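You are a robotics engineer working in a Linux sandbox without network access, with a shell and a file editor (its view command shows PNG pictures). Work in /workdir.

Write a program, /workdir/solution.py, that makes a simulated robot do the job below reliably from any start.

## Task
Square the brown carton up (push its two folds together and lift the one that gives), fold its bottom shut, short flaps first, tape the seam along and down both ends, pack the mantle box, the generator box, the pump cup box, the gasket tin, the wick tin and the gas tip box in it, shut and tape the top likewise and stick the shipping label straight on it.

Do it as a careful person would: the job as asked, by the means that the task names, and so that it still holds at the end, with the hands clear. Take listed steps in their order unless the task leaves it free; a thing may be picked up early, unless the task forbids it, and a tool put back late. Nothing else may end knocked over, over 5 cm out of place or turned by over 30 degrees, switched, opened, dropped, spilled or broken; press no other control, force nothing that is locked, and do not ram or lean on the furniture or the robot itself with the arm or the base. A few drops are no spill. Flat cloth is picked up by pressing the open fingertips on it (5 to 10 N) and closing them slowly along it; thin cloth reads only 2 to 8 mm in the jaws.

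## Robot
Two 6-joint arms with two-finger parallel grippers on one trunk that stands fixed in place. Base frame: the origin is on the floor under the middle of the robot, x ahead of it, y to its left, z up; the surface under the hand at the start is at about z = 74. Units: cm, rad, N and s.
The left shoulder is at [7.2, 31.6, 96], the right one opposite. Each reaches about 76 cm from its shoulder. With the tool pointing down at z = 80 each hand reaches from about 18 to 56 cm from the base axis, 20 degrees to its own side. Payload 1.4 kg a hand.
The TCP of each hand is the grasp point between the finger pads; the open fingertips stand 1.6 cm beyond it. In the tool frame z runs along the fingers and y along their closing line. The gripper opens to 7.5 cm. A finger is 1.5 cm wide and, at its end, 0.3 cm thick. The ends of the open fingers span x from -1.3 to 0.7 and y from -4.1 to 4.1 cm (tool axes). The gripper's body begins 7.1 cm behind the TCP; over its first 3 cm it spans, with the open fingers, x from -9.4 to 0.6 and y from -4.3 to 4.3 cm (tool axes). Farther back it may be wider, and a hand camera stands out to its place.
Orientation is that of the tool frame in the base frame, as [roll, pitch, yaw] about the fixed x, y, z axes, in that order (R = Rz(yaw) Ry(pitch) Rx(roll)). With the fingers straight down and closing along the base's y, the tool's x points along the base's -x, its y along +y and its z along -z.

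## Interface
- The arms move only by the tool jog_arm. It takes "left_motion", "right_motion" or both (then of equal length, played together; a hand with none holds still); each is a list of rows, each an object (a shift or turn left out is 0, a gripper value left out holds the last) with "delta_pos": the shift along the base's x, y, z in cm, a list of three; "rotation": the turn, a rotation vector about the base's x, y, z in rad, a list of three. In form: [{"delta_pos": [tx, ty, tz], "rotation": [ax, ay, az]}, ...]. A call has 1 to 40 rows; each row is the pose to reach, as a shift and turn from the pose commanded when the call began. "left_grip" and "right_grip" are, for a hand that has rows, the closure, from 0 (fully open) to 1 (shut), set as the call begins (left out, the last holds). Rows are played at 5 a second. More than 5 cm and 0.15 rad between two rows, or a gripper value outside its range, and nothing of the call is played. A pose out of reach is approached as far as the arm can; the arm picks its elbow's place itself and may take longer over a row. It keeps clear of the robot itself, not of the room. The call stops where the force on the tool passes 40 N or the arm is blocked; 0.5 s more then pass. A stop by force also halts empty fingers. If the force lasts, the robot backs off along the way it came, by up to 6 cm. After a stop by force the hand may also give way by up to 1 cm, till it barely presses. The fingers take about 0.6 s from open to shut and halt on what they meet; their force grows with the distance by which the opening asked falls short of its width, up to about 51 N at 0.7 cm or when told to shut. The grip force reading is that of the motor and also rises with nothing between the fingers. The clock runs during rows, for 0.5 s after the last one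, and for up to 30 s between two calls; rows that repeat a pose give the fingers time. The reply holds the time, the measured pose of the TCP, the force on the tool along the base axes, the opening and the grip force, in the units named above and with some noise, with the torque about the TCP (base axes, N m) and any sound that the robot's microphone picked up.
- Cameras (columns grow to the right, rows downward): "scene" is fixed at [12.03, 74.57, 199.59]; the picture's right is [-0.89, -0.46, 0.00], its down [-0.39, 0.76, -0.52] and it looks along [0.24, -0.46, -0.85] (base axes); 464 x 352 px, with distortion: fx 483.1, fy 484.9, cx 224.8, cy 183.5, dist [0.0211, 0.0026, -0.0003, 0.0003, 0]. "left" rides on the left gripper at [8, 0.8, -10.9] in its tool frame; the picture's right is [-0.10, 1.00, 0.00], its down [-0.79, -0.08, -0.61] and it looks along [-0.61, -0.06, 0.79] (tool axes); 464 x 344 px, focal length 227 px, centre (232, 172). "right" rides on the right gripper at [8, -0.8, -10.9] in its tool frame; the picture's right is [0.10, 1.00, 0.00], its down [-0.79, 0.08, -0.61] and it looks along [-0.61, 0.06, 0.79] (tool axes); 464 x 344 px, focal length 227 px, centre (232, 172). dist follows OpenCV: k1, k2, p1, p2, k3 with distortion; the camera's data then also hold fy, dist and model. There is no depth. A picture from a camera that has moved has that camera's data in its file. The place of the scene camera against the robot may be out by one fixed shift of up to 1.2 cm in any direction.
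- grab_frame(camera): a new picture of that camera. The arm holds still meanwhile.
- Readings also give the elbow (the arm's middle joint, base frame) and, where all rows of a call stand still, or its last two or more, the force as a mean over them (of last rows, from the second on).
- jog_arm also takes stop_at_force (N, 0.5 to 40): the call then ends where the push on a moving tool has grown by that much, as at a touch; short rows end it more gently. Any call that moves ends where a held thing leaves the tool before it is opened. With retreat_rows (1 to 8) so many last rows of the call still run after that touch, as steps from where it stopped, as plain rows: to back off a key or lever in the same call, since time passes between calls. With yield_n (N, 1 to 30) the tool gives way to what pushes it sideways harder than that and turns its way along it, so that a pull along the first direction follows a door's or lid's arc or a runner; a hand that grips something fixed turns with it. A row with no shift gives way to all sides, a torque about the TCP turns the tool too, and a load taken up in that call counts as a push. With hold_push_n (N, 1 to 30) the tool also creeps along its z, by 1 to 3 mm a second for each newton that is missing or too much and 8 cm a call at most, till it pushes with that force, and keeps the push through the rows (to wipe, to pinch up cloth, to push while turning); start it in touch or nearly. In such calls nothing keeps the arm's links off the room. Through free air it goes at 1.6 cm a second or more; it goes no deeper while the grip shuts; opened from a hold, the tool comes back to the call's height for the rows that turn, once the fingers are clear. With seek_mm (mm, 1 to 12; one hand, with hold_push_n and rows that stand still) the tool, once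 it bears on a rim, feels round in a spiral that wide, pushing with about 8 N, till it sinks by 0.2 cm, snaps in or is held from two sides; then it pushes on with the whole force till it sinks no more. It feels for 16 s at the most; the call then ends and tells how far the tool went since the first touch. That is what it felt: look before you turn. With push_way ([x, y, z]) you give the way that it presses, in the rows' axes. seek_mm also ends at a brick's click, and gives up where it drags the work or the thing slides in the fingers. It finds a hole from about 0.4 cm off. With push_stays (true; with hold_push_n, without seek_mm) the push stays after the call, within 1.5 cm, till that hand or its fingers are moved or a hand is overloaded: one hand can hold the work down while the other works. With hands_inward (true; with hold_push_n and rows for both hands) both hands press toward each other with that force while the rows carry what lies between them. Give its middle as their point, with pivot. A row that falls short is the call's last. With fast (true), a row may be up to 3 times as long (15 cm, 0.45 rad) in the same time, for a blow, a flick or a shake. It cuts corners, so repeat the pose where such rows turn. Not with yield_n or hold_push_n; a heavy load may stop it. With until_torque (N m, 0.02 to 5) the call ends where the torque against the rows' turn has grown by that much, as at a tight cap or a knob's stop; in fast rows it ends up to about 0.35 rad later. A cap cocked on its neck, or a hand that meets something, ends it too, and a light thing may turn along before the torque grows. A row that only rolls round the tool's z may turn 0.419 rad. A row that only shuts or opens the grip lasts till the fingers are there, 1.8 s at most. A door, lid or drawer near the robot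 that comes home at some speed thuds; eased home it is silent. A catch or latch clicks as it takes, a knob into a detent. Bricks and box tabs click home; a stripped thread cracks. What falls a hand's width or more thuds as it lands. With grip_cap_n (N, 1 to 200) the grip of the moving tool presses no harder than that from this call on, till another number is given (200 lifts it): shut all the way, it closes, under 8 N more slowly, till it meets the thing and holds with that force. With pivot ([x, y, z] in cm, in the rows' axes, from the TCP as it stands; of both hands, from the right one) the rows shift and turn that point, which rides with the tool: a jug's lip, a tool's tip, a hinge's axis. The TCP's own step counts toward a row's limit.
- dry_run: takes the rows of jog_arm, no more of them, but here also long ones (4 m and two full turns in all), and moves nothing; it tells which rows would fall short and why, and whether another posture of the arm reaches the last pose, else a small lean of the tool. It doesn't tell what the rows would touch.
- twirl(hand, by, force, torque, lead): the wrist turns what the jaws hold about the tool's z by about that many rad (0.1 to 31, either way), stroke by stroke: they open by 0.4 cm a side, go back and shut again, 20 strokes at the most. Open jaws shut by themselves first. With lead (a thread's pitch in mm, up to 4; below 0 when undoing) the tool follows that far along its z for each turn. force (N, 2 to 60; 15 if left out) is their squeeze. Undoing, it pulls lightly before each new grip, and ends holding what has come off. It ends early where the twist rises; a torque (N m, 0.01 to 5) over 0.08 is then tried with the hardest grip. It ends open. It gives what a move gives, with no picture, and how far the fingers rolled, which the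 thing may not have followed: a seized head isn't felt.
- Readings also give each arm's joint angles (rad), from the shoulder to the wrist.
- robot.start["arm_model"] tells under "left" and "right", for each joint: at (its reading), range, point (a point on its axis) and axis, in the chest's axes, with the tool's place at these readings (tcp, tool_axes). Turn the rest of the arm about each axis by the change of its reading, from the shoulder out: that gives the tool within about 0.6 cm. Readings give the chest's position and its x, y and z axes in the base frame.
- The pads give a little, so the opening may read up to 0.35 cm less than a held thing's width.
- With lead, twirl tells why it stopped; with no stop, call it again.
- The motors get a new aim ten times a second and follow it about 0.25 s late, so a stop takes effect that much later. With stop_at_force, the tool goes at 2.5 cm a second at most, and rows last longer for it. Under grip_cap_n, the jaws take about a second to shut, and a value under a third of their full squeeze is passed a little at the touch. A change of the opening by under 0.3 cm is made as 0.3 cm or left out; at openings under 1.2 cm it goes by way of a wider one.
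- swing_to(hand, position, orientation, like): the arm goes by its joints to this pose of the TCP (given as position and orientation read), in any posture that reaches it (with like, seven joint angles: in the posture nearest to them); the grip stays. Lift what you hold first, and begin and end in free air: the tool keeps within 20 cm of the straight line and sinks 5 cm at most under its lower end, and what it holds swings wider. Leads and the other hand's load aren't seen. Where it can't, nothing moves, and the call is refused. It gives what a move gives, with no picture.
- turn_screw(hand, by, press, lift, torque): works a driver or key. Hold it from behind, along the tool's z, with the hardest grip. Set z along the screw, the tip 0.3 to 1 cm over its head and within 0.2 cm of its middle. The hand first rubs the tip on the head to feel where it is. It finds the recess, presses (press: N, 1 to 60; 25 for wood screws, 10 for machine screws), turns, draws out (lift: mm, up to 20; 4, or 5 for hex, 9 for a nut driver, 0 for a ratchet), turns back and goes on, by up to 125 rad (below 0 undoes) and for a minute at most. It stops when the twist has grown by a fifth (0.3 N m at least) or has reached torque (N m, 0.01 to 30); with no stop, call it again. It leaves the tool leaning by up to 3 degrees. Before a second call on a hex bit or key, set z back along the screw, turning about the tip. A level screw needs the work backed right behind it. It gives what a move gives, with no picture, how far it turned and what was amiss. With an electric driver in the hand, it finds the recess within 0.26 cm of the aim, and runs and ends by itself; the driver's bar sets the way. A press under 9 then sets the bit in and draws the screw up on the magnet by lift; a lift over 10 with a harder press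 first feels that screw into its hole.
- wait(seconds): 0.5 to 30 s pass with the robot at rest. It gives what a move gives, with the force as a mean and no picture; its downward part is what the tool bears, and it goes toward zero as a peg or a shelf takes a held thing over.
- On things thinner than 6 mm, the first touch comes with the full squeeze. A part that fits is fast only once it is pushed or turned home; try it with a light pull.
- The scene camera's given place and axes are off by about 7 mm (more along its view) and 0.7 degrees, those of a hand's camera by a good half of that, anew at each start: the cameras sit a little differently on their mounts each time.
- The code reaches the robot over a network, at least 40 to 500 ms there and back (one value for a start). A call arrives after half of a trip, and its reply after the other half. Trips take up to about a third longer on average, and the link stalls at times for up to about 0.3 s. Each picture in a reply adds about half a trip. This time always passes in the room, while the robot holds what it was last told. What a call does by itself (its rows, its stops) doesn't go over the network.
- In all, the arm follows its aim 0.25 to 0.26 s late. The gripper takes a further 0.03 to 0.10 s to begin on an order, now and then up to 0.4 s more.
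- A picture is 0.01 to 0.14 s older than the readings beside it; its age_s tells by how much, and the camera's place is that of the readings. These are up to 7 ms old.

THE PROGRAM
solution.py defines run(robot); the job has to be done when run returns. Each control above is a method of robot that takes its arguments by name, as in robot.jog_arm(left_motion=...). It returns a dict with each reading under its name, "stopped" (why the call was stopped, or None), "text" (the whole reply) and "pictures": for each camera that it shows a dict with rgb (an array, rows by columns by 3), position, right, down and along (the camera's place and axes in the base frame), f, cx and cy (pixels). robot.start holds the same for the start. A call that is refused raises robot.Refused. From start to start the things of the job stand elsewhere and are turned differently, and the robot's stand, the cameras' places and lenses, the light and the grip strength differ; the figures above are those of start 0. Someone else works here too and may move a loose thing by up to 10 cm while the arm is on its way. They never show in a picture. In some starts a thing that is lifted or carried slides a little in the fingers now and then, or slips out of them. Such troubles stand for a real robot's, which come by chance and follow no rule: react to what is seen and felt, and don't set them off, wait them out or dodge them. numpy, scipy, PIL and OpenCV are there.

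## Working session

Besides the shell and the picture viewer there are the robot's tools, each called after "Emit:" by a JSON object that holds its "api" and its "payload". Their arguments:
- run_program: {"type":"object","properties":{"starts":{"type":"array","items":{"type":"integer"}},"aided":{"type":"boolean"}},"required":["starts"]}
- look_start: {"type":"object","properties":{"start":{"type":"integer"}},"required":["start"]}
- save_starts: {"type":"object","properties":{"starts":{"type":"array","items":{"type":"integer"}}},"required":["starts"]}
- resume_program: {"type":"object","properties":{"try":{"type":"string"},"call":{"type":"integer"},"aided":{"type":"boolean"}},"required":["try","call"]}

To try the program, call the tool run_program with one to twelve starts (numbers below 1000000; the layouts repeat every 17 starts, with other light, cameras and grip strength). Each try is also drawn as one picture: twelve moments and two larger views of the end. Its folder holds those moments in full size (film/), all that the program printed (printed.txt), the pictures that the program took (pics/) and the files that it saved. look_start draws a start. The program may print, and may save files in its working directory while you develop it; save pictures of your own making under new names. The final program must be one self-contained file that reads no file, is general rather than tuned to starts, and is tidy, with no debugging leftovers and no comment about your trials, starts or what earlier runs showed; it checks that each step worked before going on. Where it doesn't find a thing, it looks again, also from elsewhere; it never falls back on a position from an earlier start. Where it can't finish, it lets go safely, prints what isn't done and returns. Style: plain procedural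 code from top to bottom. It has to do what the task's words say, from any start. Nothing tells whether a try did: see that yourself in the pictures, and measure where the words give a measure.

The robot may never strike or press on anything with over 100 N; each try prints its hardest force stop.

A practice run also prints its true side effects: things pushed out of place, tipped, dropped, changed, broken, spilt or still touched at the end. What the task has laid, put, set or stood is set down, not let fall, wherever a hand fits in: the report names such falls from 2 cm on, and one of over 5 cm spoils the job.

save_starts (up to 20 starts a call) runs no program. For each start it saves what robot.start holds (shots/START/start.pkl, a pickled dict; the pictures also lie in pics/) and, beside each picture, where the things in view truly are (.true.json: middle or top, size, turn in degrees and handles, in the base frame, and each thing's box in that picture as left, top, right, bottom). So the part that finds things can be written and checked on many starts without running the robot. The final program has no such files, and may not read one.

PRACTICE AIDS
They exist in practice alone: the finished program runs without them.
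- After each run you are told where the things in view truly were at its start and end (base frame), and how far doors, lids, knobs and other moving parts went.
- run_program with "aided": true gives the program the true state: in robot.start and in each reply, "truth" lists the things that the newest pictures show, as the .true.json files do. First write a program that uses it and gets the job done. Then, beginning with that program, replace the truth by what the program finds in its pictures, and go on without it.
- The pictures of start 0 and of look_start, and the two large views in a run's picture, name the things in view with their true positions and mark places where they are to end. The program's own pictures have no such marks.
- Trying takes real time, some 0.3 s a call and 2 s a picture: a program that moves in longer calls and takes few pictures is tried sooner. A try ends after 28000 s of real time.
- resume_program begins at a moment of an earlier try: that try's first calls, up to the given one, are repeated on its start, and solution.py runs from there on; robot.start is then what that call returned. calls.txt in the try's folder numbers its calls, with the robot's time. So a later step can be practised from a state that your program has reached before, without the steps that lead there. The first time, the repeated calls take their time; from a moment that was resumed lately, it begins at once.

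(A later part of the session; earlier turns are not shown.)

Emit:
{"api": "run_program", "payload": {"starts": [1,3,6,8], "aided": true}}

```text
start 1: the program ran to its end; ended at 455 s after 184 calls; force stops 0; side effects: none; picture: runs/132_start1/film.png
truly, at the start (base frame, cm): brown carton middle [51.4, 10.1, 74.2], turned -88.0 degrees; mantle box middle [43.4, 39.2, 76.7], turned 67.0 degrees; brown carton inside top [46.9, 9.9, 81.8], turned -88.0 degrees; generator box middle [63.7, 32.1, 76.4], turned 68.0 degrees; pump cup box middle [47.1, 49.1, 76.6], turned 72.0 degrees; gasket tin middle [53.0, 35.1, 76.4], turned 67.0 degrees; wick tin middle [56.9, 45.4, 76.8], turned 72.0 degrees; gas tip box middle [67.6, 42.4, 76.5], turned 72.0 degrees; shipping label middle [54.4, -39.9, 82.7], turned -89.0 degrees; brown carton back bottom flap middle [43.0, -5.2, 75.1], turned to 0.0 degrees (shut 90.0, open 0.0); brown carton front bottom flap middle [42.5, 9.8, 74.2], turned to 0.0 degrees (shut 90.0, open 0.0); brown carton left bottom flap middle [42.8, 13.3, 74.8], turned to 0.0 degrees (shut 90.0, open 0.0); brown carton back wall middle [51.9, -4.9, 75.1], turned to 178.0 degrees (shut 90.0, open 0.0); brown carton left wall middle [51.3, 13.6, 74.8], turned to 2.0 degrees (shut 90.0, open 0.0); brown carton back top flap middle [60.7, -4.7, 75.1], turned to 0.0 degrees (shut 90.0, open 0.0); red tape gun middle [53.5, -24.4, 78.1], turned 1.0 degrees
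truly, at the end (base frame, cm): brown carton middle [38.4, 1.8, 86.6], turned -170.0 degrees; mantle box middle [43.4, 39.2, 76.7], turned 67.0 degrees; generator box middle [63.7, 32.1, 76.4], turned 68.0 degrees; pump cup box middle [47.1, 49.1, 76.6], turned 72.0 degrees; gasket tin middle [53.0, 35.1, 76.4], turned 67.0 degrees; wick tin middle [56.9, 45.4, 76.8], turned 72.0 degrees; gas tip box middle [67.6, 42.4, 76.5], turned 72.0 degrees; shipping label middle [54.4, -39.9, 82.7], turned -89.0 degrees; brown carton back bottom flap middle [40.4, -10.3, 94.0], turned to 53.3 degrees (shut 90.0, open 0.0); brown carton back wall middle [40.9, -13.3, 86.6], turned to 90.8 degrees (shut 90.0, open 0.0); brown carton right bottom flap middle [32.4, -7.1, 91.5], turned to 87.7 degrees (shut 90.0, open 0.0); brown carton right wall middle [28.6, -7.8, 86.6], turned to 89.2 degrees (shut 90.0, open 0.0); brown carton front bottom flap middle [38.9, -1.2, 94.0], turned to 53.3 degrees (shut 90.0, open 0.0); brown carton left bottom flap middle [46.9, -4.4, 91.1], turned to 93.1 degrees (shut 90.0, open 0.0); brown carton back top flap middle [40.9, -13.3, 77.8], turned to 0.2 degrees (shut 90.0, open 0.0); red tape gun middle [55.2, -24.4, 78.1], turned 0.0 degrees
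truly, parts that move: brown carton back bottom flap turns from 90 (shut) to 0 (open) degrees: 0 at the start, -11.5 to 90.3 on the way, 53.3 at the end; brown carton front bottom flap turns from 90 (shut) to 0 (open) degrees: 0 at the start, -0.1 to 90.4 on the way, 53.3 at the end; brown carton left bottom flap turns from 90 (shut) to 0 (open) degrees: 0 at the start, 0 to 172 on the way, 93.1 at the end; brown carton back wall turns from 90 (shut) to 0 (open) degrees: 178 at the start, 45 to 178 on the way, 90.8 at the end; brown carton left wall turns from 90 (shut) to 0 (open) degrees: 2 at the start, 2 to 135 on the way, 89.3 at the end; brown carton back top flap turns from 90 (shut) to 0 (open) degrees: 0 at the start, -1.2 to 5.1 on the way, 0.2 at the end; brown carton left top flap turns from 90 (shut) to 0 (open) degrees: 0 at the start, -1.3 to 0 on the way, -1 at the end; brown carton front top flap turns from 90 (shut) to 0 (open) degrees: 0 at the start, -0.4 to 4.8 on the way, 2 at the end
FAILED tape_seam 170 Trouble('the tape does not take hold') start_tape:1402 < lay_tape:1410 < tape_seam:1446

start 3: the program ran to its end; ended at 1272 s after 507 calls; force stops 0; side effects: none; picture: runs/132_start3/film.png
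truly, at the start (base frame, cm): mantle box middle [52.8, 36.8, 76.7], turned -110.0 degrees; brown carton inside top [35.7, 4.9, 81.8], turned -106.0 degrees; generator box middle [32.2, 42.9, 76.4], turned -110.0 degrees; pump cup box middle [49.6, 26.8, 76.6], turned -106.0 degrees; gasket tin middle [43.0, 40.5, 76.4], turned -110.0 degrees; wick tin middle [39.6, 30.0, 76.8], turned -106.0 degrees; gas tip box middle [28.8, 32.5, 76.5], turned -105.0 degrees; shipping label middle [39.0, -53.0, 82.7], turned -90.0 degrees; brown carton back bottom flap middle [27.4, -8.3, 75.1], turned to 0.0 degrees (shut 90.0, open 0.0); brown carton front bottom flap middle [31.4, 6.1, 74.2], turned to 0.0 degrees (shut 90.0, open 0.0); brown carton back wall middle [36.0, -10.7, 75.1], turned to 178.0 degrees (shut 90.0, open 0.0); brown carton left bottom flap middle [32.8, 9.4, 74.8], turned to 0.0 degrees (shut 90.0, open 0.0); brown carton left wall middle [40.9, 7.1, 74.8], turned to 2.0 degrees (shut 90.0, open 0.0); brown carton back top flap middle [44.5, -13.1, 75.1], turned to 0.0 degrees (shut 90.0, open 0.0); order board middle [40.8, 35.4, 74.6], turned -108.0 degrees; brown carton front top flap middle [48.6, 1.4, 74.2], turned to 0.0 degrees (shut 90.0, open 0.0)
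truly, at the end (base frame, cm): brown carton middle [40.8, 1.3, 79.2], turned 5.0 degrees; mantle box middle [38.4, -3.7, 76.2], turned -176.0 degrees; brown carton inside top [41.4, -6.4, 74.8], turned 5.0 degrees; pump cup box middle [46.5, -2.4, 76.1], turned -9.0 degrees; wick tin middle [46.4, -7.8, 76.3], turned -107.0 degrees; gas tip box middle [42.2, -8.8, 78.2], turned -172.0 degrees; shipping label middle [39.0, -53.0, 82.7], turned -90.0 degrees; brown carton back top flap middle [42.2, -14.0, 88.2], turned to 0.4 degrees (shut 90.0, open 0.0); brown carton left top flap middle [34.2, -7.0, 84.0], turned to 89.6 degrees (shut 90.0, open 0.0); red tape gun middle [39.5, -37.6, 78.1], turned -1.0 degrees; brown carton back wall middle [42.2, -14.0, 79.3], turned to 90.5 degrees (shut 90.0, open 0.0); order board middle [40.8, 35.4, 74.6], turned -108.0 degrees; brown carton left wall middle [30.4, -7.3, 79.3], turned to 89.5 degrees (shut 90.0, open 0.0); brown carton front top flap middle [40.8, 1.0, 88.1], turned to 4.4 degrees (shut 90.0, open 0.0); brown carton right top flap middle [48.9, -5.7, 84.6], turned to 81.0 degrees (shut 90.0, open 0.0); packing tool board middle [39.5, -44.5, 74.6], turned -90.0 degrees
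truly, parts that move: brown carton back bottom flap turns from 90 (shut) to 0 (open) degrees: 0 at the start, -10.4 to 90.4 on the way, 89.7 at the end; brown carton front bottom flap turns from 90 (shut) to 0 (open) degrees: 0 at the start, -0.6 to 90.4 on the way, 89.7 at the end; brown carton back wall turns from 90 (shut) to 0 (open) degrees: 178 at the start, 45 to 178 on the way, 90.5 at the end; brown carton left bottom flap turns from 90 (shut) to 0 (open) degrees: 0 at the start, 0 to 164.7 on the way, 89.7 at the end; brown carton left wall turns from 90 (shut) to 0 (open) degrees: 2 at the start, 2 to 135 on the way, 89.5 at the end; brown carton back top flap turns from 90 (shut) to 0 (open) degrees: 0 at the start, -1.5 to 6.3 on the way, 0.4 at the end; brown carton front top flap turns from 90 (shut) to 0 (open) degrees: 0 at the start, -1.7 to 11.5 on the way, 4.4 at the end; brown carton right bottom flap turns from 90 (shut) to 0 (open) degrees: -0 at the start, -1.3 to 163.1 on the way, 89.7 at the end
FAILED fold_flaps2 501 Trouble('the flaps do not fold') fold_flaps:1234

start 6: the program ran to its end; ended at 1206 s after 485 calls; force stops 0; side effects: none; picture: runs/132_start6/film.png
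truly, at the start (base frame, cm): mantle box middle [57.3, 40.2, 76.7], turned -99.0 degrees; brown carton inside top [39.3, 7.7, 81.8], turned -93.0 degrees; generator box middle [35.9, 42.5, 76.4], turned -99.0 degrees; pump cup box middle [55.9, 29.8, 76.6], turned -95.0 degrees; gasket tin middle [46.9, 42.1, 76.4], turned -100.0 degrees; wick tin middle [45.5, 31.1, 76.8], turned -95.0 degrees; gas tip box middle [34.5, 31.6, 76.5], turned -95.0 degrees; shipping label middle [44.4, -46.3, 82.7], turned -88.0 degrees; brown carton back bottom flap middle [34.2, -7.1, 75.1], turned to 0.0 degrees (shut 90.0, open 0.0); brown carton front bottom flap middle [34.9, 7.9, 74.2], turned to 0.0 degrees (shut 90.0, open 0.0); brown carton left bottom flap middle [35.4, 11.4, 74.8], turned to 0.0 degrees (shut 90.0, open 0.0); brown carton back wall middle [43.0, -7.5, 75.1], turned to 178.0 degrees (shut 90.0, open 0.0); brown carton left wall middle [43.9, 11.0, 74.8], turned to 2.0 degrees (shut 90.0, open 0.0); brown carton back top flap middle [51.9, -7.9, 75.1], turned to 0.0 degrees (shut 90.0, open 0.0); order board middle [45.7, 36.7, 74.6], turned -97.0 degrees; brown carton front top flap middle [52.6, 7.1, 74.2], turned to 0.0 degrees (shut 90.0, open 0.0)
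truly, at the end (base frame, cm): brown carton middle [42.9, 1.1, 79.2], turned 10.0 degrees; shipping label middle [43.5, -3.3, 84.5], turned -82.0 degrees; brown carton left top flap middle [36.9, -7.7, 83.9], turned to 90.3 degrees (shut 90.0, open 0.0); brown carton back top flap middle [44.7, -10.3, 84.3], turned to 90.0 degrees (shut 90.0, open 0.0); red tape gun middle [45.5, -31.0, 78.1], turned 2.0 degrees; brown carton back wall middle [45.4, -14.0, 79.2], turned to 89.6 degrees (shut 90.0, open 0.0); brown carton left wall middle [33.1, -8.3, 79.2], turned to 90.4 degrees (shut 90.0, open 0.0); packing tool board middle [44.6, -37.8, 74.6], turned -88.0 degrees; order board middle [45.7, 36.7, 74.6], turned -97.0 degrees; brown carton front top flap middle [43.6, -2.6, 84.3], turned to 90.2 degrees (shut 90.0, open 0.0); label feeder middle [47.0, -46.2, 78.9], turned -88.0 degrees; brown carton right top flap middle [51.4, -5.2, 83.9], turned to 89.9 degrees (shut 90.0, open 0.0)
truly, parts that move: brown carton back bottom flap turns from 90 (shut) to 0 (open) degrees: 0 at the start, -11.5 to 90.3 on the way, 90 at the end; brown carton front bottom flap turns from 90 (shut) to 0 (open) degrees: 0 at the start, -0.9 to 90.3 on the way, 90 at the end; brown carton left bottom flap turns from 90 (shut) to 0 (open) degrees: 0 at the start, 0 to 165.1 on the way, 89.7 at the end; brown carton back wall turns from 90 (shut) to 0 (open) degrees: 178 at the start, 45 to 178 on the way, 89.6 at the end; brown carton left wall turns from 90 (shut) to 0 (open) degrees: 2 at the start, 2 to 135 on the way, 90.4 at the end; brown carton back top flap turns from 90 (shut) to 0 (open) degrees: 0 at the start, -1.3 to 90.3 on the way, 90 at the end; brown carton front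 top flap turns from 90 (shut) to 0 (open) degrees: 0 at the start, -0.7 to 90.3 on the way, 90.2 at the end; brown carton left top flap turns from 90 (shut) to 0 (open) degrees: 0 at the start, -1.7 to 162.9 on the way, 90.3 at the end
DONE 479 1193.5

start 8: the program ran to its end; ended at 1230 s after 444 calls; force stops 0; side effects: none; picture: runs/132_start8/film.png
truly, at the start (base frame, cm): brown carton middle [37.0, 4.8, 74.2], turned -90.0 degrees; mantle box middle [28.3, 40.1, 76.7], turned 70.0 degrees; brown carton inside top [32.5, 4.8, 81.8], turned -90.0 degrees; generator box middle [48.8, 33.7, 76.4], turned 70.0 degrees; pump cup box middle [31.6, 50.0, 76.6], turned 74.0 degrees; gasket tin middle [38.1, 36.3, 76.4], turned 69.0 degrees; wick tin middle [41.6, 46.7, 76.8], turned 74.0 degrees; gas tip box middle [52.3, 44.2, 76.5], turned 74.0 degrees; shipping label middle [41.0, -46.5, 82.7], turned -90.0 degrees; brown carton front bottom flap middle [28.1, 4.8, 74.2], turned to 0.0 degrees (shut 90.0, open 0.0); brown carton left bottom flap middle [28.5, 8.3, 74.8], turned to 0.0 degrees (shut 90.0, open 0.0); brown carton back bottom flap middle [28.1, -10.2, 75.1], turned to 0.0 degrees (shut 90.0, open 0.0); brown carton left wall middle [37.0, 8.3, 74.8], turned to 2.0 degrees (shut 90.0, open 0.0); brown carton back wall middle [37.0, -10.2, 75.1], turned to 178.0 degrees (shut 90.0, open 0.0); brown carton front top flap middle [45.9, 4.8, 74.2], turned to 0.0 degrees (shut 90.0, open 0.0); brown carton left top flap middle [45.5, 8.3, 74.8], turned to 0.0 degrees (shut 90.0, open 0.0)
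truly, at the end (base frame, cm): brown carton middle [43.5, 3.4, 79.2], turned 12.0 degrees; shipping label middle [43.9, -0.7, 84.5], turned -80.0 degrees; red tape gun middle [41.1, -31.4, 78.1], turned -1.0 degrees; brown carton left top flap middle [37.9, -5.7, 83.9], turned to 89.9 degrees (shut 90.0, open 0.0); brown carton back top flap middle [45.8, -7.9, 84.3], turned to 90.0 degrees (shut 90.0, open 0.0); packing tool board middle [41.5, -38.0, 74.6], turned -90.0 degrees; brown carton left wall middle [34.2, -6.4, 79.2], turned to 90.4 degrees (shut 90.0, open 0.0); brown carton back wall middle [46.6, -11.6, 79.2], turned to 89.6 degrees (shut 90.0, open 0.0); order board middle [40.3, 41.3, 74.6], turned 72.0 degrees; label feeder middle [43.6, -46.5, 78.9], turned -90.0 degrees; brown carton front top flap middle [44.3, -0.3, 84.3], turned to 90.2 degrees (shut 90.0, open 0.0); brown carton right top flap middle [52.3, -2.5, 83.9], turned to 89.9 degrees (shut 90.0, open 0.0)
truly, parts that move: brown carton front bottom flap turns from 90 (shut) to 0 (open) degrees: 0 at the start, -0.9 to 90.3 on the way, 90 at the end; brown carton left bottom flap turns from 90 (shut) to 0 (open) degrees: 0 at the start, 0 to 163.6 on the way, 89.7 at the end; brown carton back bottom flap turns from 90 (shut) to 0 (open) degrees: 0 at the start, -12.1 to 90.3 on the way, 90 at the end; brown carton left wall turns from 90 (shut) to 0 (open) degrees: 2 at the start, 2 to 135 on the way, 90.4 at the end; brown carton back wall turns from 90 (shut) to 0 (open) degrees: 178 at the start, 45 to 178 on the way, 89.6 at the end; brown carton front top flap turns from 90 (shut) to 0 (open) degrees: 0 at the start, -1.5 to 90.3 on the way, 90.2 at the end; brown carton left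 top flap turns from 90 (shut) to 0 (open) degrees: 0 at the start, -1.7 to 164.6 on the way, 89.9 at the end; brown carton back top flap turns from 90 (shut) to 0 (open) degrees: 0 at the start, -1.6 to 90.3 on the way, 90 at the end
DONE 438 1216.2
```

```bash
cd /workdir; cat p/p8_tape.py; cat extra.py dev.py
```

```text
# ---------------------------------------------------------------- taping

GUN_GRIP = vec(-19.3, 3.08, -0.4), tool(tilted(X, 15), -X)           # the hand on the handle, from the roller, in the gun's axes
GUN_SAG = 0.8                     # by so much the upright gun hangs lower than it was gripped
HANDLE_WIDTH = 2.15

# Places of the roller: along the seam, above the top, the handle's tilt, and the force forward and down.
FAR_WALL = [(14, -5.4, 5, 0, 0), (12.7, -5.4, 5, 0, 0), (12.7, -5.4, 4, -6, 0)]
FIRST_TAB = [(12.7, -3.5, 7, -6, 0), (12.7, -1.3, 14, -6, 0)]
FAR_EDGE = [(12.7, -0.5, 15, -3, 0), (11.8, 1.2, 15, -1.5, 0), (9, 1.4, 15, 0, 0), (9, 1.1, 15, 0, 9)]
SEAM = [(3, 1.1, 28, -1, 9), (-2.5, 1.1, 44, -1, 9)]
NEAR_EDGE = [(-11, 1.1, 47, -1, 7), (-11.3, 1.1, 49, 0, 0), (-13.3, 0, 50, 0, 0), (-13.9, -2.6, 50, 0, 0), (-12.55, -2.9, 50, 0, 0)]


def last_tab():
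    """Down the near wall; raising the handle there brings the blade onto the tape."""
    low = -5.8 if known['rim'] == UPRIGHT else -7
    return [(-12.55, -2.9, 50, 6, 0), (-12.55, low, 50, 6, 0), (-12.55, low, 28, 6, 0), (-12.55, low, 28, 0, 0), (-16.5, low, 22, 0, 0)]


def top_frame(place=None):
    return frame(known['carton'] if place is None else place, known['rim'] + CARD)


def lying(place, up=0):
    """The hand's waypoint on the gun as that lies on its side."""
    axes = turn(Z, place[2])
    return frame(place, GUN_MIDDLE + up)[0] + axes @ (GUN_GRIP[0] + GUN_SAG * X), axes @ GUN_GRIP[1]


def rolling(along, up, tilt, push=0, press=0, aside=0, place=None):
    """The hand's waypoint with the gun's roller over the seam. The gun may turn a little where the arm needs that."""
    middle, ahead, left = top_frame(place)
    roller, nose = middle + along * ahead + aside * left + up * Z, tilted(ahead, tilt)
    options = []
    for angle in sorted(np.linspace(-6.5, np.interp(along, (0, 11), (10, 1)), 16), key=abs):
        axes = turn(Z, angle + 0.6 * aside) @ np.array([nose, cross(nose, left), -left]).T
        waypoint = roller + axes @ GUN_GRIP[0], axes @ GUN_GRIP[1], push * ahead - press * Z
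        options.append((margin('right', *waypoint), waypoint))
        if options[-1][0] > 0.06:
            break
    return max(options, key=lambda option: option[0])[1]


def taping_room(place):
    """The right arm's least margin in taping the carton at a place."""
    return min(margin('right', *rolling(*spot, place=place)) for spot in (FAR_WALL[0], NEAR_EDGE[3], *last_tab()[1::3]))


def taping_place():
    """The middle of the few places where the right arm can draw the gun over the whole seam."""
    key = 'taping place', known['rim']
    if key not in known:
        y = free_place(rectangle(25, 17), vec(42, -6, 11), 1)[1]
        places = np.array([[(x, y, angle) for angle in range(2, 21, 2)] for x in max(38, known['table edge'] + 4) + np.arange(9)])
        rooms = np.minimum(np.apply_along_axis(taping_room, 2, places), 0.06)
        worst = cv2.erode(rooms, np.ones((3, 3))) + cv2.blur(np.maximum(rooms, -0.05), (3, 5))
        known[key] = places[1:-1, 1:-1].reshape(-1, 3)[worst[1:-1, 1:-1].argmax()]
    return known[key]


def straddle(up, force=0, back=0, aside=0):
    """The left hand's fingertips on either side of the seam."""
    middle, ahead, left = top_frame()
    way = unit(ahead - 0.25 * left)
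    return tipped(middle - (0.5 + back) * ahead + aside * left + up * Z, tool(tilted(way, 38 + 1.5 * up), -way), -force * Z)


def dab(along, aside, up, force=0):
    """The left hand's fingertips on the shut carton."""
    middle, ahead, left = top_frame()
    return leaning('left', middle + along * ahead + aside * left + up * Z, tool(tilted(direction(-80), 35), -Z), -force * Z)


def see_gun():
    views = []
    for offset in (vec(-16, -6, 26), vec(-22, -14, 32), vec(-8, -14, 30)):
        middle, nose, _ = frame(known['gun'], GUN_MIDDLE)
        views += watch(middle - 16 * nose, ['right'], offset)
        place, score = find_gun(views, within(known['gun'], 14 + 6 * (len(views) - 1)))
        if score > 0.4:
            known['gun'] = place
            return
    raise Trouble('the tape gun is not to be seen')


def holds_gun():
    if abs(width('right') - HANDLE_WIDTH) > 0.4:
        load['right'] = (0, ZERO, ZERO)
    return load['right'][0] > 0


def take_gun():
    for _ in range(5):
        see_gun()
        p, R = lying(known['gun'])
        above = p - 3 * X + 9 * Z, turn(Y, -15) @ R
        swing({'right': [above], 'left': [parked('left')]}, hold=3)
        place, score = fit(placed(GUN), known['gun'], [0.5, 0.5, 1.5], [look('right')], 'red')
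        if score < 0.3 or np.abs(place - known['gun']).max() > 2:
            continue
        known.setdefault('gun home', known['gun'])
        go('right', (p - 3 * R[:, 2] + Z, R), jaws=6, step=1.5, grip_cap_n=200)
        go('right', (p, R), step=0.6, hold=2)
        grip('right', 0, hold=5)
        offset, axes = GUN_GRIP
        load['right'] = (5, (vec(-14, 4, 0) - offset) @ axes, -offset @ axes)
        if holds_gun() and go('right', (p + 3 * Z, R), (p + 11 * Z, R), step=0.8, hold=2) and holds_gun():
            return
        load['right'] = (0, ZERO, ZERO)
        grip('right', OPEN)
        go('right', above)
    raise Trouble('the tape gun cannot be picked up')


def above_gun(place):
    p, R = lying(place, 19)
    return p - 4 * X, turn(Y, -12) @ R


def put_gun():
    home = known['gun home']
    go('right', *by_joints('right', aim['right'], above_gun(home), lying(home, 8)), step=2.5, hold=2)
    settle('right')
    go('right', lying(home, 0.3), step=0.6)
    load['right'] = (0, ZERO, ZERO)
    go('right', lying(home), hold=8)
    grip('right', 5.3)
    p, R = lying(home)
    go('right', (p - 3 * R[:, 2] + Z, R), (p - 6 * R[:, 2] + 12 * Z, R))
    known['gun'] = home


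def hold_flaps():
    """Press both long flaps flat with the left hand, a fingertip on each."""
    for _ in range(4):
        swing({'left': [straddle(10)]}, jaws={'left': OPEN})
        go('left', straddle(5.5))
        go('left', straddle(3, 1), straddle(1.3, 6), step=0.5)
        go('left', straddle(1.3, 7), jaws=4.5, hold=3)
        if go('left', straddle(0, 13), hold=1) and (pose('left')[0] - aim['left'][0])[2] < 1:
            known['carton'][4:] = 90
            return
        go('left', straddle(1.3, 3), straddle(5.5), straddle(10), jaws=OPEN, step=0.8)
        see_carton(hands=['left'])
    raise Trouble('the long flaps do not lie flat')


def roll(places):
    """Lead the roller through the places; gives what was heard on the way."""
    heard.clear()
    if not go('right', *[rolling(*place) for place in places], step=0.5, angle=0.05, hold=2) and not holds_gun():
        raise Trouble('the tape gun slipped from the fingers')
    return set(heard)


def start_tape():
    """Roll up the far wall till the tape is heard to run. Where the roller meets the wall tells where the seam truly lies."""
    for _ in range(3):
        sounds = roll(FAR_WALL)
        (p, R), (middle, ahead, _) = pose('right'), top_frame()
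        known['carton'][:2] += np.clip((p + R @ load['right'][2] - middle) @ ahead - 13, -1.2, 1.2) * ahead[:2]
        if 'rip' in sounds | roll(FIRST_TAB):
            return
        roll([(12.7, -1.3, 14), (14.2, -1.5, 12)])
    raise Trouble('the tape does not take hold')


def lay_tape():
    """Tells whether the tape was heard to be cut at its end, and only there."""
    hold_flaps()
    route = [above_gun(known['gun']), rolling(16, 6.5, 55, aside=-19), rolling(15, 2.5, 28, aside=-10), rolling(15, -1.5, 16)]
    go('right', *by_joints('right', aim['right'], *route), step=2, hold=2)
    start_tape()
    sounds = roll(FAR_EDGE)
    go('left', straddle(0), straddle(2.4, 0, 2, 1), straddle(3.4, 0, 2, 12), dab(3, 17, 6), step=1.5)
    sounds |= roll(SEAM)
    go('left', dab(7.5, 2, 3), dab(7.5, 0.5, 1.5), jaws=0, step=2)
    go('left', dab(7.5, 0.5, 0), dab(7.5, 0.5, 0, 11), step=0.5)
    sounds |= roll(NEAR_EDGE)
    cut = any('snap' in roll(last_tab()[first:]) for first in (0, 1))
    go('left', dab(7.5, 0.5, 0), dab(7.5, 4, 4), dab(3, 22, 8), step=2)
    if not cut:
        raise Trouble('the tape is not cut')
    go('right', *by_joints('right', aim['right'], rolling(-15, 2.5, 30), rolling(-8, 5.5, 40), rolling(10, 7.5, 60, aside=-8)), step=2.5)
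    return 'snap' not in sounds


def tape_contrasts():
    """By how much the seam is warmer in colour than the card beside it, at spots on the top and on the near wall."""
    views = see_carton((1.5, 1, 4, 0.5, 0.1, 0.1, 2, 2))
    middle, ahead, left = top_frame()
    near_edge = middle - (HALF_LENGTH + CARD) * ahead
    views += watch(near_edge - 3 * Z, ['left'], vec(-15, 12, 17))
    spots = np.array([middle + along * ahead for along in (9, 4.5, 0, -4.5, -9)] + [near_edge - 2 * Z])
    contrasts = []
    for view in views:
        pixels = project(view['camera'], spots[:, None] + np.outer((-1, 0, 1, -6, -5, -4.2, 4.2, 5, 6), left))
        warmth = sample(tones(view) @ np.float32([1, 0, -1]), pixels)
        contrasts.append((warmth[:, :3].mean(1) - np.median(warmth[:, 3:], axis=1)) * sample(view['free'], pixels).min(1))
    return np.max(contrasts, axis=0)


def tape_seam():
    for _ in range(3):
        for _ in range(3):
            if taping_room(known['carton']) < 0:
                slide_to(taping_place())
        take_gun()
        whole = lay_tape()
        put_gun()
        if tape_contrasts().min() > 0.12 and whole:
            return
        known['carton'][4 + LEFT:] = 65
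        see_carton((1, 1, 3, 1, 1, 1, 18, 18))
    raise Trouble('the tape does not hold')
def wrap(name, after, before=None):
    g = globals(); f = g[name]
    def w(*a, **k):
        if before: before(*a, **k)
        r = f(*a, **k); after(r, *a, **k); return r
    w.__name__ = name; g[name] = w
    for i, s in enumerate(STEPS):
        if s is f: STEPS[i] = w
def true_carton(T=None):
    T = DEV['truth'] if T is None else T; up = known.get('rim', 92) < 88; end = 'top' if up else 'bottom'
    now = lambda n: T.get('brown carton ' + n, {}).get('now', np.nan)
    t = now('left wall'); t = 180 - now('back wall') if np.isnan(t) else t; sh = (t - 90) * (-1 if up else 1)
    fl = [now('%s %s flap' % (k, end)) for k in (('right', 'left') if up else ('left', 'right')) + ('front', 'back')]
    if 'brown carton' not in T: return np.r_[np.nan, np.nan, np.nan, sh, fl], np.nan
    o = T['brown carton']; yaw = wrapped(o['yaw'], 180); c = np.array(o['centre']) - 7.67 * direction(yaw + 90 + np.nan_to_num(sh))
    return np.r_[c[:2], yaw, sh, fl], c[2]
SC = [0]
for n in ('fit', 'best_fit'): wrap(n, lambda r, *a, **k: SC.__setitem__(0, r[1]))
def _flat(r):
    o = DEV['truth'].get('brown carton inside'); log('flat', fm(r), '%.2f' % SC[0], 'true', o and fm(np.r_[(o['top'] + turn(Z, o['yaw']) @ vec(7.5, 4.45, 0))[:2], o['yaw'] + 90]))
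wrap('see_flat', _flat)
def _carton(r, *a, **k):
    if LOG[-1].startswith('%d carton' % DEV['n']): LOG.pop()
    r = known['carton']; DEV['keep'](); t, z = true_carton(); log('carton', fm(r[:2]), fm(r[2:], 0), '%.2f' % SC[0], 'true', fm(t[:2]), fm(t[2:], 0), 'z%.1f' % z)
wrap('see_carton', _carton); wrap('see_flap', _carton)
def PEEK(tag=''):
    peek(tag)
def peek(tag=''):
    link['robot'].grab_frame(camera='scene'); t, z = true_carton(); log('peek', tag, fm(t[:2]), fm(t[2:], 0), 'z%.1f' % z, 'w%.2f' % width('right'))
for n in ('fold_far_flap', 'fold_flap', 'crease_flap', 'lead', 'slide_to'): wrap(n, lambda r, *a: None, lambda *a, n=n: log('>', n, a[0] if a else ''))
def true_gun(T=None):
    o = (T or DEV['truth']).get('red tape gun')
    if not o: return None
    c = np.array(o['centre']); v = np.array(o['handles'][0]) - c
    s = turn(Z, o['yaw']) @ -Y; s = turn(cross(Z, s), o['tilt'] - 90) @ s
    if o['tilt'] < 8: f = direction(o['yaw']); s = Z
    else: v = unit(v - s * (v @ s)); f = turn(s, -10.6) @ -v
    t = cross(s, f); return c + 14.16 * f - 4.85 * t, f, t
def gunpeek(tag=''):
    if DEV['fake']: return
    link['robot'].grab_frame(camera='scene'); link['robot'].grab_frame(camera='right'); g = true_gun(); t, z = true_carton(); p, R = pose('right'); o, a = GUN_GRIP; r = p + R @ (-o @ a)
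    m, A, L = top_frame(); M = np.array([A, L, Z]); lam = lambda n: np.degrees(np.arcsin(n @ A))
    log('gun', tag, 'est', fm(M @ (r - m)), '%.0f' % lam(R @ a[0]), 'true', g and fm(M @ (g[0] - m)) + ' %.0f' % lam(g[1]), 'F', fm(M @ effort('right'), 0), fm(t[:2]), fm(t[2:], 0))
wrap('roll', lambda r, p: gunpeek(fm(p[-1][:3]) + ' '.join(r)) if p in (FAR_WALL, FAR_EDGE, SEAM) else log('heard', *heard))
def items(tag=''):
    T = DEV['truth']; t, z = true_carton()
    if np.isnan(t[0]): t = known['carton']
    m, A, L = frame(t); M = np.array([A, L, Z])
    log('items', tag, *['%s%s%.0f' % (n[:3], fm(M @ (T[n]['centre'] - m)), T[n]['tilt']) for n in ORDER if n in T and abs((T[n]['centre'] - m) @ L) < 9])
wrap('fit_item', lambda r, n, *a: DEV['stage'] == 'pack' and log('item', n[:4], fm(r[0]), '%.2f' % r[1], n in DEV['truth'] and fm(np.r_[DEV['truth'][n]['centre'], DEV['truth'][n]['yaw']])))
wrap('take_item', lambda r, n: log('w%.2f p%.0f' % (width('left'), r)))
wrap('tape_contrasts', lambda r: log('tape', fm(100 * r, 0)))
wrap('find_label', lambda r, *a: log('label seen', fm(r[0]), '%.2f' % r[1]))
wrap('hold_flaps', lambda r: log('held %.2f' % (pose('left')[0] - aim['left'][0])[2]))
wrap('check_label', lambda r: log('label score %.2f' % SC[0]))
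wrap('pack', lambda r: items())
wrap('see_on_end', lambda r: log('on end', fm(known['on end']), '%.2f' % SC[0], *[fm(o['centre']) + '%.0f/%.0f' % (o['yaw'], o['tilt']) for n, o in DEV['truth'].items() if n == 'brown carton']))
wrap('see_gun', lambda r: log('gun at', fm(known['gun']), '%.2f' % SC[0], true_gun() and fm(true_gun()[0])))

def labelpeek(tag=''):
    link['robot'].grab_frame(camera='scene'); link['robot'].grab_frame(camera='right'); o = DEV['truth'].get('shipping label'); t, z = true_carton(); m, A, L = frame(t)
    log('label', tag, o and (o['centre'], o['yaw'], o['tilt'], o['foot_top_z']), o and fm([(o['centre'] - m) @ A, (o['centre'] - m) @ L, wrapped(o['yaw'] + 90 - t[2], 180)]))
wrap('take_label', lambda r: labelpeek('up')); wrap('stick_label', lambda r: labelpeek('end'))


# ================= development harness =================
import pickle, base64, traceback, time
np.set_printoptions(precision=2, suppress=True, linewidth=170)
DEV = {'n': 0, 'log': [], 'looks': [], 'truth': {}, 'fake': False, 'stage': ''}
STATE = ['joint_error', 'base_error', 'mount_error', 'white', 'command', 'aim', 'lag', 'bias', 'load', 'borne', 'known']
def fm(v, d=1): return '[' + ' '.join('%.*f' % (d, x) for x in np.ravel(v)) + ']'
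class Proxy:
    def __init__(s, robot): s.r = robot; s.start = robot.start; s.Refused = getattr(robot, 'Refused', Exception)
    def jog_arm(s, **a):
        r = s.r.jog_arm(**a); DEV['n'] += 1
        now = dict(command, **{h: (command[h][0] + a[h + '_motion'][-1]['delta_pos'], rotation(a[h + '_motion'][-1]['rotation']) @ command[h][1]) for h in SIDE if h + '_motion' in a})
        DEV['log'].append((DEV['n'], DEV['stage'], {k: v for k, v in r.items() if k not in ('pictures', 'arm_model', 'truth')}, now, dict(aim), [h for h in SIDE if h + '_motion' in a], dict(load), dict(borne)))
        x = ' | '.join(l[:150] for l in r['text'].split('\n') if l and not l.startswith(('clock', 'left_', 'right_', 'chest', 'stopped')) and 'joints allow' not in l and 'heard: rip' not in l and 'stops so far' not in l)
        if r['stopped'] or x: log('!', (r['stopped'] or '')[:110], x)
        return r
    def swing_to(s, **a):
        DEV['n'] += 1; log('! realign'); return s.r.swing_to(**a)
    def wait(s, **a):
        DEV['n'] += 1; return s.r.wait(**a)
    def grab_frame(s, camera):
        r = s.r.grab_frame(camera=camera); DEV['n'] += 1
        T = {o['name']: o for o in r.get('truth') or []}
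        if DEV.get('tn') != DEV['n'] - 1: DEV['truth'] = {}
        DEV['tn'] = DEV['n']; DEV['truth'].update(T)
        if not DEV['fake']:
            DEV['looks'].append(dict(n=DEV['n'], stage=DEV['stage'], hand=camera, png=cv2.imencode('.png', r['pictures'][camera]['rgb'])[1], cam={k: v for k, v in r['pictures'][camera].items() if k != 'rgb'}, truth=T,
                                     w=width(camera) if camera in SIDE else 0))
        return r
LOG = []
def log(*a): LOG.append('%d ' % DEV['n'] + ' '.join(map(str, a)))
STEPS = [f for _, fs in JOB for f in fs]
exec(EXTRA)
def run(robot):
    link.update(robot=Proxy(robot), reply=robot.start)
    for hand in SIDE: restart(hand)
    steps = [s if callable(s) else s[1] for s in STEPS]; names = []
    for f in steps: names.append(f.__name__ + ('2' if f.__name__ in names else ''))
    k = 0; states = {}; g = globals()
    if BLOB:
        st = pickle.loads(base64.b64decode(BLOB)); k = names.index(st['stage']) + 1; DEV['n'] = st['n']
        for a in STATE: g[a].update(st[a])
        if DEV['fake']: link['reply'] = dict(link['reply'], **st['reply'])
    def keep(key, name): states[key] = pickle.loads(pickle.dumps(dict({a: g[a] for a in STATE}, stage=name, n=DEV['n'], reply={k: v for k, v in link['reply'].items() if k not in ('pictures', 'arm_model', 'truth')})))
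    DEV['keep'] = lambda: keep(str(DEV['n']), names[names.index(DEV['stage']) - 1])
    try:
        for f, name in list(zip(steps, names))[k:]:
            DEV['stage'] = name; log('--', name); f(); keep(name, name)
            if name == STOP: break
        print('DONE', DEV['n'], link['reply']['clock']); log('DONE')
    except Exception as e:
        log('FAILED', repr(e)[:100]); print('FAILED', DEV['stage'], DEV['n'], repr(e)[:200], ' < '.join('%s:%d' % (f.name, f.lineno) for f in traceback.extract_tb(e.__traceback__)[:0:-1][:5]))
    if not DEV['fake'] and not STOP:
        DEV['stage'] = 'end'
        for hand in SIDE:
            try: let_go(hand)
            except Exception as e: print('let_go', repr(e))
    if not DEV['fake']:
        open('log.txt', 'w').write('\n'.join(LOG) + '\n'); pickle.dump(states, open('states.pkl', 'wb')); pickle.dump({k: DEV[k] for k in ('log', 'looks')}, open('dev.pkl', 'wb'))
```

```bash
cd /workdir; ./lc.sh 132
```

```text
== 1 SURVEY label seen [54.2 -40.0 1.0 -0.0] 0.81 LAY_OUT flat HOOK_FLAP SQUARE_UP STAND_UP 62:(49.9 -1.1 6 -6)-0 1 0 -6 TRUE_UP >leadleft:1,right:3 71:(46.2 -0.9 6 1)-0 -1 0 -3 FOLD_FLAPS >fold_far 78:(47.1 -0.7 9 -3)67 -1 -0 -3 >fold1 85:(46.2 -0.7 9 -3)67 53 -0 -3 >crease1 101:(44.3 -1.0 8 -3)67 112 -0 -3 >crease0 117:(45.7 -1.3 11 -3)94 86 -0 -3 >leadright:3 126:(39.3 -5.9 11 -3)93 86 -0 -3 >fold2 133:(39.9 -7.3 10 -3)93 90 47 -3 >fold3 140:(40.5 -6.1 11 -1)93 87 46 47 TAPE_SEAM gun at [67.7 -29.2 0.7] 0.62 [67.7 -29.0 78.1] held 0.67 
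  gun [12.7 -5.4 4.0] est [13.4 0.4 -4.9] 6 true [13.0 0.3 -4.3] 1 F [-8 -1 -0] [40.4 -6.6] [10 0 93 90 90 90] heard heard 
  gun [12.7 -5.4 4.0] est [12.9 0.2 -4.9] 5 true [12.7 -0.6 -4.3] -1 F [-6 -1 0] [40.3 -6.7] [10 -0 93 90 90 90] heard heard 
  gun [12.7 -5.4 4.0] est [13.0 0.2 -5.3] 5 true [12.8 -0.9 -4.6] -1 F [-6 -1 0] [40.4 -6.6] [11 -0 93 90 90 90] heard heard FAILED Trouble('the tape does not take hold')
== 3 SURVEY label seen [39.2 -52.5 0.8 0.3] 0.83 LAY_OUT flat flat HOOK_FLAP SQUARE_UP STAND_UP 70:(44.2 -6.4 4 -8)-0 -1 0 -3 TRUE_UP >leadleft:1,right:3 79:(41.0 -6.0 5 -0)-0 -1 0 -1 FOLD_FLAPS >fold_far 86:(42.1 -6.0 6 -3)67 -1 -0 -1 >fold1 93:(41.6 -6.1 6 -2)67 53 -0 -1 >crease1 109:(40.5 -5.8 6 -3)67 119 -0 -1 >crease0 125:(41.5 -6.2 10 -3)93 90 -0 -1 >leadright:3 134:(38.0 -6.5 12 -3)93 90 -0 -1 >fold2 141:(38.9 -7.7 13 -3)92 90 48 -1 >fold3 148:(39.0 -6.7 14 -1)91 90 48 47 TAPE_SEAM gun at [52.8 -42.1 0.1] 0.66 [52.6 -42.4 78.1] held 0.76 164:!  the right forearm leant on something, up to 11 N 
  gun [12.7 -5.4 4.0]rip est [13.4 0.6 -5.1] 4 true [12.6 -1.2 -5.7] 3 F [-6 -0 -2] [39.0 -7.1] [14 -0 91 91 90 90] heard rip rip 
  gun [9.0 1.1 15.0]rip est [8.6 0.7 1.7] 14 true [8.3 0.5 1.1] 15 F [2 -0 -10] [39.0 -7.2] [14 -0 91 91 90 90] 
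  gun [-2.5 1.1 44.0]rip est [-2.5 0.4 2.0] 45 true [-2.3 0.3 1.2] 46 F [1 0 -10] [39.0 -7.2] [14 -0 91 91 90 90] heard rip rip heard rip snap 191:(40.6 -7.5 18 -0)91 91 90 90 tape [87 83 81 86 84 52] TURN_OVER on end [50.7 0.0 -1.9] 0.25 [51.0 7.5 85.4]-92/90 212:(43.1 4.0 0 0)1 1 -0 1 PACK 
  item mant [52.9 37.0 70.4 -0.2] 0.63 [52.8 36.8 76.7 -110.0] w4.90 p-0 225:(43.1 4.3 0 0)1 0 -0 1 
  item gene [32.2 43.1 70.7 -0.2] 0.67 [32.2 42.9 76.4 -110.0] w2.55 p-0 238:(43.1 4.3 0 0)1 0 -0 1 
  item pump [49.5 26.4 74.3 -0.4] 0.67 [49.6 26.8 76.6 -106.0] w3.94 p24 251:(43.1 4.5 1 0)-1 0 -0 1 
  item gask [43.0 40.6 0.2 0.0] 0.48 [43.0 40.5 76.4 -110.0] w4.93 p-0 264:(43.1 4.5 1 0)-1 0 -0 1 
  item wick [39.7 30.2 9.3 -0.3] 0.25 [39.6 30.0 76.8 -106.0] w4.11 p24 277:(43.0 4.5 1 0)-1 0 -0 0 
  item gas  [28.9 32.6 75.1 -0.0] 0.61 [28.8 32.5 76.5 -105.0] 
  item gas  [30.0 32.6 71.5 0.0] 0.02 [38.5 32.7 76.5 -101.0] 
  item gas  [38.5 32.6 78.3 -0.1] 0.74 [38.5 32.7 76.5 -101.0] 
  item gas  [38.5 32.8 79.0 -0.1] 0.44 [38.5 32.7 76.5 -101.0] w3.57 p-0 300:(43.0 4.4 0 0)-1 0 -0 -0 
  items  man[-4.3 2.3 76.2]0 gas[-9.6 2.4 77.2]90 wic[4.2 -2.3 76.3]0 gas[-0.3 -2.7 78.2]4 FOLD_FLAPS2 >leadleft:2 309:(41.7 -5.4 6 0)-1 0 1 -0 >fold_far 316:(42.2 -5.5 5 0)66 0 1 -0 >fold1 323:(42.2 -5.5 5 0)66 45 1 -0 >crease1 339:(41.7 -5.5 4 0)66 82 1 -0 >crease1 355:(40.9 -5.7 3 0)66 86 1 -0 >crease1 371:(39.9 -5.9 2 0)66 87 1 -0 >crease0 387:(40.0 -5.8 2 0)82 87 1 -0 >leadright:3 396:(42.0 -6.3 10 0)81 87 1 0 >crease1 412:(41.3 -6.7 9 0)81 88 1 0 >crease1 428:(40.5 -6.9 8 0)81 89 1 0 >crease1 444:(39.8 -7.0 7 0)81 89 1 0 >leadright:3 453:(41.9 -6.1 11 0)81 89 1 0 >fold2 460:(43.8 -8.9 9 0)81 89 8 1 >leadright:3 469:(42.6 -6.3 10 0)81 89 8 0 >crease1 485:(42.5 -6.1 6 0)81 89 4 0 >crease1 501:(41.5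 -6.3 5 0)81 90 4 0 FAILED Trouble('the flaps do not fold')
== 6 SURVEY label seen [44.5 -46.3 2.6 0.0] 0.80 LAY_OUT flat flat HOOK_FLAP SQUARE_UP STAND_UP 70:(42.8 -6.4 6 -5)-0 -1 0 -4 TRUE_UP >leadleft:1,right:3 79:(40.9 -5.8 6 -1)-0 -1 0 -4 FOLD_FLAPS >fold_far 86:(41.7 -5.6 7 -3)66 -1 -1 -4 >fold1 93:(40.9 -5.5 6 -2)66 54 -1 -4 >crease1 109:(39.6 -5.3 6 -3)66 113 -1 -4 >crease0 125:(40.9 -5.8 11 -3)94 86 -1 -4 >leadright:3 134:(38.2 -6.1 10 -3)90 86 -1 -3 >fold2 141:(39.4 -7.7 10 -3)90 89 47 -3 >fold3 148:(39.7 -6.8 10 0)90 87 46 47 TAPE_SEAM gun at [57.7 -35.1 1.9] 0.64 [57.5 -35.2 78.1] held 0.76 
  gun [12.7 -5.4 4.0]rip est [12.9 0.5 -4.9] 4 true [12.8 -0.5 -4.6] 5 F [-5 0 -1] [39.7 -7.3] [10 1 90 90 90 90] heard rip rip 
  gun [9.0 1.1 15.0]rip est [8.5 0.3 1.0] 14 true [8.7 0.2 1.0] 17 F [0 -0 -9] [39.7 -7.4] [10 1 90 90 90 90] 
  gun [-2.5 1.1 44.0]rip est [-2.8 0.3 1.4] 44 true [-3.1 0.5 1.1] 45 F [-0 -0 -9] [39.6 -7.3] [10 nan 90 90 90 90] heard rip rip heard rip snap 191:(41.2 -7.4 13 1)90 90 90 90 tape [85 81 75 84 83 51] TURN_OVER on end [50.1 0.1 -1.6] 0.26 [50.7 7.9 85.4]89/89 212:(43.3 4.3 0 -1)1 1 -1 1 PACK 
  item mant [56.9 40.1 80.9 -0.3] 0.65 [57.3 40.2 76.7 -99.0] w4.91 p-0 225:(43.2 4.7 1 -1)1 -2 -1 1 
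  item gene [35.6 42.5 80.9 -0.2] 0.67 [35.9 42.5 76.4 -99.0] w2.54 p-0 238:(42.9 4.6 0 -1)1 -2 -1 1 
  item pump [55.6 30.0 84.5 -0.5] 0.61 [55.9 29.8 76.6 -95.0] w3.94 p24 247:!  left hand out of reach, approached as far as the arm can: row 1 (row 1: the arm can't take that pose from this posture; short b 249:! realign 253:(43.0 5.1 2 -1)1 -2 -1 1 
  item gask [46.7 41.9 -0.3 -0.0] 0.47 [46.9 42.1 76.4 -100.0] w4.90 p-0 266:(43.0 5.6 2 -1)1 -2 -1 1 
  item wick [45.3 31.1 4.4 -0.3] 0.23 [45.5 31.1 76.8 -95.0] w4.11 p24 279:(43.0 5.6 2 -1)1 -2 -1 1 
  item gas  [34.2 31.5 85.3 -0.1] 0.39 [34.5 31.6 76.5 -95.0] w3.56 p-0 292:(43.0 5.6 2 -1)1 -2 -1 0 
  items  man[-2.5 2.2 76.1]5 gen[-2.8 -2.5 75.9]4 pum[5.4 2.8 76.1]0 gas[-0.1 3.0 78.7]5 wic[4.4 -2.2 76.3]0 gas[-0.8 -2.3 78.2]4 FOLD_FLAPS2 >leadleft:2 301:(41.7 -5.2 6 -1)1 -2 1 0 >fold_far 308:(41.9 -5.1 6 -1)66 -1 1 0 >fold1 315:(41.6 -5.2 6 -1)66 48 1 0 >crease1 331:(41.3 -5.2 6 -1)66 86 1 0 >crease0 347:(42.1 -5.3 8 -1)82 86 1 0 >crease0 363:(42.4 -5.6 10 -1)84 86 1 0 >leadright:3 372:(41.6 -6.1 10 -1)84 86 1 0 >crease1 388:(41.2 -6.1 10 -1)84 91 1 0 >fold2 395:(42.5 -7.4 8 -0)87 90 47 1 >fold3 402:(43.3 -6.2 8 -0)87 90 46 47 TAPE_SEAM2 gun at [57.8 -35.3 0.7] 0.66 [57.7 -35.2 78.1] held 0.63 
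  gun [12.7 -5.4 4.0]rip snap est [12.7 0.7 -5.3] 4 true [12.9 -0.2 -5.4] 5 F [-7 -1 0] [43.2 -6.3] [8 -0 90 90 90 90] 421:!  heard: snap, rip, rip heard snap rip rip 
  gun [9.0 1.1 15.0]rip est [8.6 0.7 1.5] 14 true [8.8 0.6 1.1] 16 F [1 0 -11] [43.2 -6.3] [8 -0 90 90 90 90] 
  gun [-2.5 1.1 44.0]rip est [-2.7 0.5 1.8] 45 true [-2.3 0.9 1.1] 46 F [1 1 -11] [43.2 -6.3] [8 -0 90 90 90 90] heard rip rip heard rip rip snap rip snap 444:(44.2 -6.4 10 -0)90 90 90 90 tape [84 82 75 80 82 43] TAKE_LABEL label seen [44.5 -46.2 2.0 0.2] 0.85 label seen [44.7 -46.2 2.1 0.2] 0.65 label seen [44.1 -55.4 -2.9 0.1] 0.06 label up ([42.8, -46.3, 94.9], -88.0, 46, [91.1, 98.8]) [-8.3 -39.1 -8.0] STICK_LABEL label end ([43.5, -3.3, 84.5], -82.0, 0, [84.5, 84.5]) [-0.1 3.2 -2.0] CHECK_LABEL 479:(44.2 -6.5 10 -0)90 90 90 90 label score 0.77 DONE
== 8 SURVEY label seen [40.8 -46.2 0.1 -0.0] 0.80 LAY_OUT flat flat HOOK_FLAP SQUARE_UP STAND_UP 70:(43.0 -6.3 6 -5)-0 -1 0 -6 TRUE_UP >leadleft:1,right:3 79:(40.9 -6.0 6 -0)-0 -1 0 -4 FOLD_FLAPS >fold_far 86:(41.9 -5.8 8 -3)67 -1 -1 -4 >fold1 93:(41.2 -6.0 8 -2)67 52 -1 -4 >crease1 109:(40.1 -5.8 8 -3)67 110 -1 -4 >crease0 125:(41.8 -6.4 12 -3)94 86 -1 -4 >leadright:3 134:(38.0 -6.1 12 -3)87 86 -1 -4 >fold2 141:(38.7 -7.4 11 -3)90 90 47 -4 >fold3 148:(38.9 -6.4 13 0)87 87 46 47 TAPE_SEAM gun at [54.4 -35.8 -0.7] 0.68 [54.6 -35.9 78.1] held 0.53 
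  gun [12.7 -5.4 4.0]rip est [12.8 0.6 -5.1] 4 true [12.6 -0.7 -4.9] 4 F [-6 -1 -0] [39.0 -7.0] [13 0 90 90 90 90] heard rip rip 
  gun [9.0 1.1 15.0]rip est [8.4 0.1 1.1] 14 true [8.3 -0.5 1.1] 15 F [0 -0 -8] [39.0 -7.0] [13 0 90 90 90 90] 
  gun [-2.5 1.1 44.0]rip est [-2.7 0.3 1.5] 44 true [-2.9 -0.4 1.1] 45 F [-2 -1 -8] [38.9 -7.0] [13 nan 90 90 90 90] heard rip rip heard rip snap 191:(40.4 -7.1 15 0)90 90 90 90 tape [89 86 79 85 86 58] TURN_OVER on end [50.5 0.3 3.1] 0.23 [50.2 7.6 85.4]93/89 212:(42.6 4.6 0 -0)1 1 0 1 PACK 
  item mant [28.4 40.1 69.8 0.0] 0.66 [28.3 40.1 76.7 70.0] w4.90 p-0 225:(42.5 5.3 0 -0)1 -0 -0 1 
  item gene [48.9 33.6 69.1 -0.3] 0.65 [48.8 33.7 76.4 70.0] w2.55 p-0 238:(42.7 5.5 1 -0)1 -0 -0 1 
  item pump [31.7 50.2 73.7 -0.3] 0.64 [31.6 50.0 76.6 74.0] w3.93 p24 251:(42.8 6.1 3 -0)1 -0 -0 1 
  item gask [38.2 36.2 -3.0 0.1] 0.46 [38.1 36.3 76.4 69.0] w4.93 p-0 264:(42.9 7.0 4 -0)1 -0 -0 1 
  item wick [41.7 46.5 9.4 -0.3] 0.25 [41.6 46.7 76.8 74.0] w4.10 p24 277:(42.9 7.4 5 -0)1 -0 -0 0 
  item gas  [52.3 43.9 73.9 -0.0] 0.33 [52.3 44.2 76.5 74.0] w3.56 p-0 290:(42.8 7.2 5 -0)1 -0 -0 0 
  items  man[-1.9 2.1 76.1]4 gen[-2.7 -2.4 75.9]4 pum[4.3 2.0 76.1]0 gas[1.0 4.8 78.7]11 wic[4.1 -2.4 76.3]0 gas[-0.8 -2.9 78.2]4 FOLD_FLAPS2 >leadleft:2 299:(41.6 -5.0 7 -0)1 -0 1 0 >fold_far 306:(42.0 -5.0 6 -0)67 -0 1 0 >fold1 313:(42.0 -5.0 6 -0)67 46 1 0 >crease1 329:(42.1 -4.8 6 -0)67 86 1 0 >crease0 345:(42.8 -4.8 8 -0)88 86 1 0 >fold2 352:(43.4 -5.4 9 -0)88 86 48 0 >fold3 359:(43.9 -3.9 11 -0)88 87 48 47 TAPE_SEAM2 gun at [55.0 -36.3 -1.6] 0.68 [55.2 -36.2 78.1] held 0.39 
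  gun [12.7 -5.4 4.0]snap rip est [12.9 0.8 -5.6] 4 true [12.9 -1.1 -5.5] 4 F [-9 -3 -1] [43.9 -3.9] [11 -0 90 90 90 90] 378:!  heard: snap, rip, rip heard snap rip rip 
  gun [9.0 1.1 15.0]rip est [9.1 0.6 1.2] 15 true [9.1 -0.3 1.0] 16 F [-0 -0 -10] [43.9 -3.9] [11 -0 90 90 90 90] 
  gun [-2.5 1.1 44.0]rip est [-2.7 0.4 1.5] 44 true [-2.8 -0.3 1.0] 44 F [0 1 -10] [43.9 -3.9] [11 -0 90 90 90 90] heard rip rip heard rip rip snap rip snap 402:(45.0 -3.9 12 -0)90 90 90 90 tape [85 87 82 83 85 48] TAKE_LABEL label seen [40.9 -46.4 -0.2 -0.1] 0.86 label seen [41.0 -46.5 -0.2 0.1] 0.82 label seen [52.3 -48.1 -39.8 0.0] 0.07 label up ([39.6, -46.4, 94.8], -90.0, 46, [90.9, 98.7]) [-14.1 -40.4 -12.0] STICK_LABEL label end ([43.9, -0.7, 84.5], -80.0, 0, [84.5, 84.6]) [-0.4 3.6 -2.0] CHECK_LABEL 438:(45.0 -4.1 12 -0)90 90 90 90 label score 0.81 DONE
```

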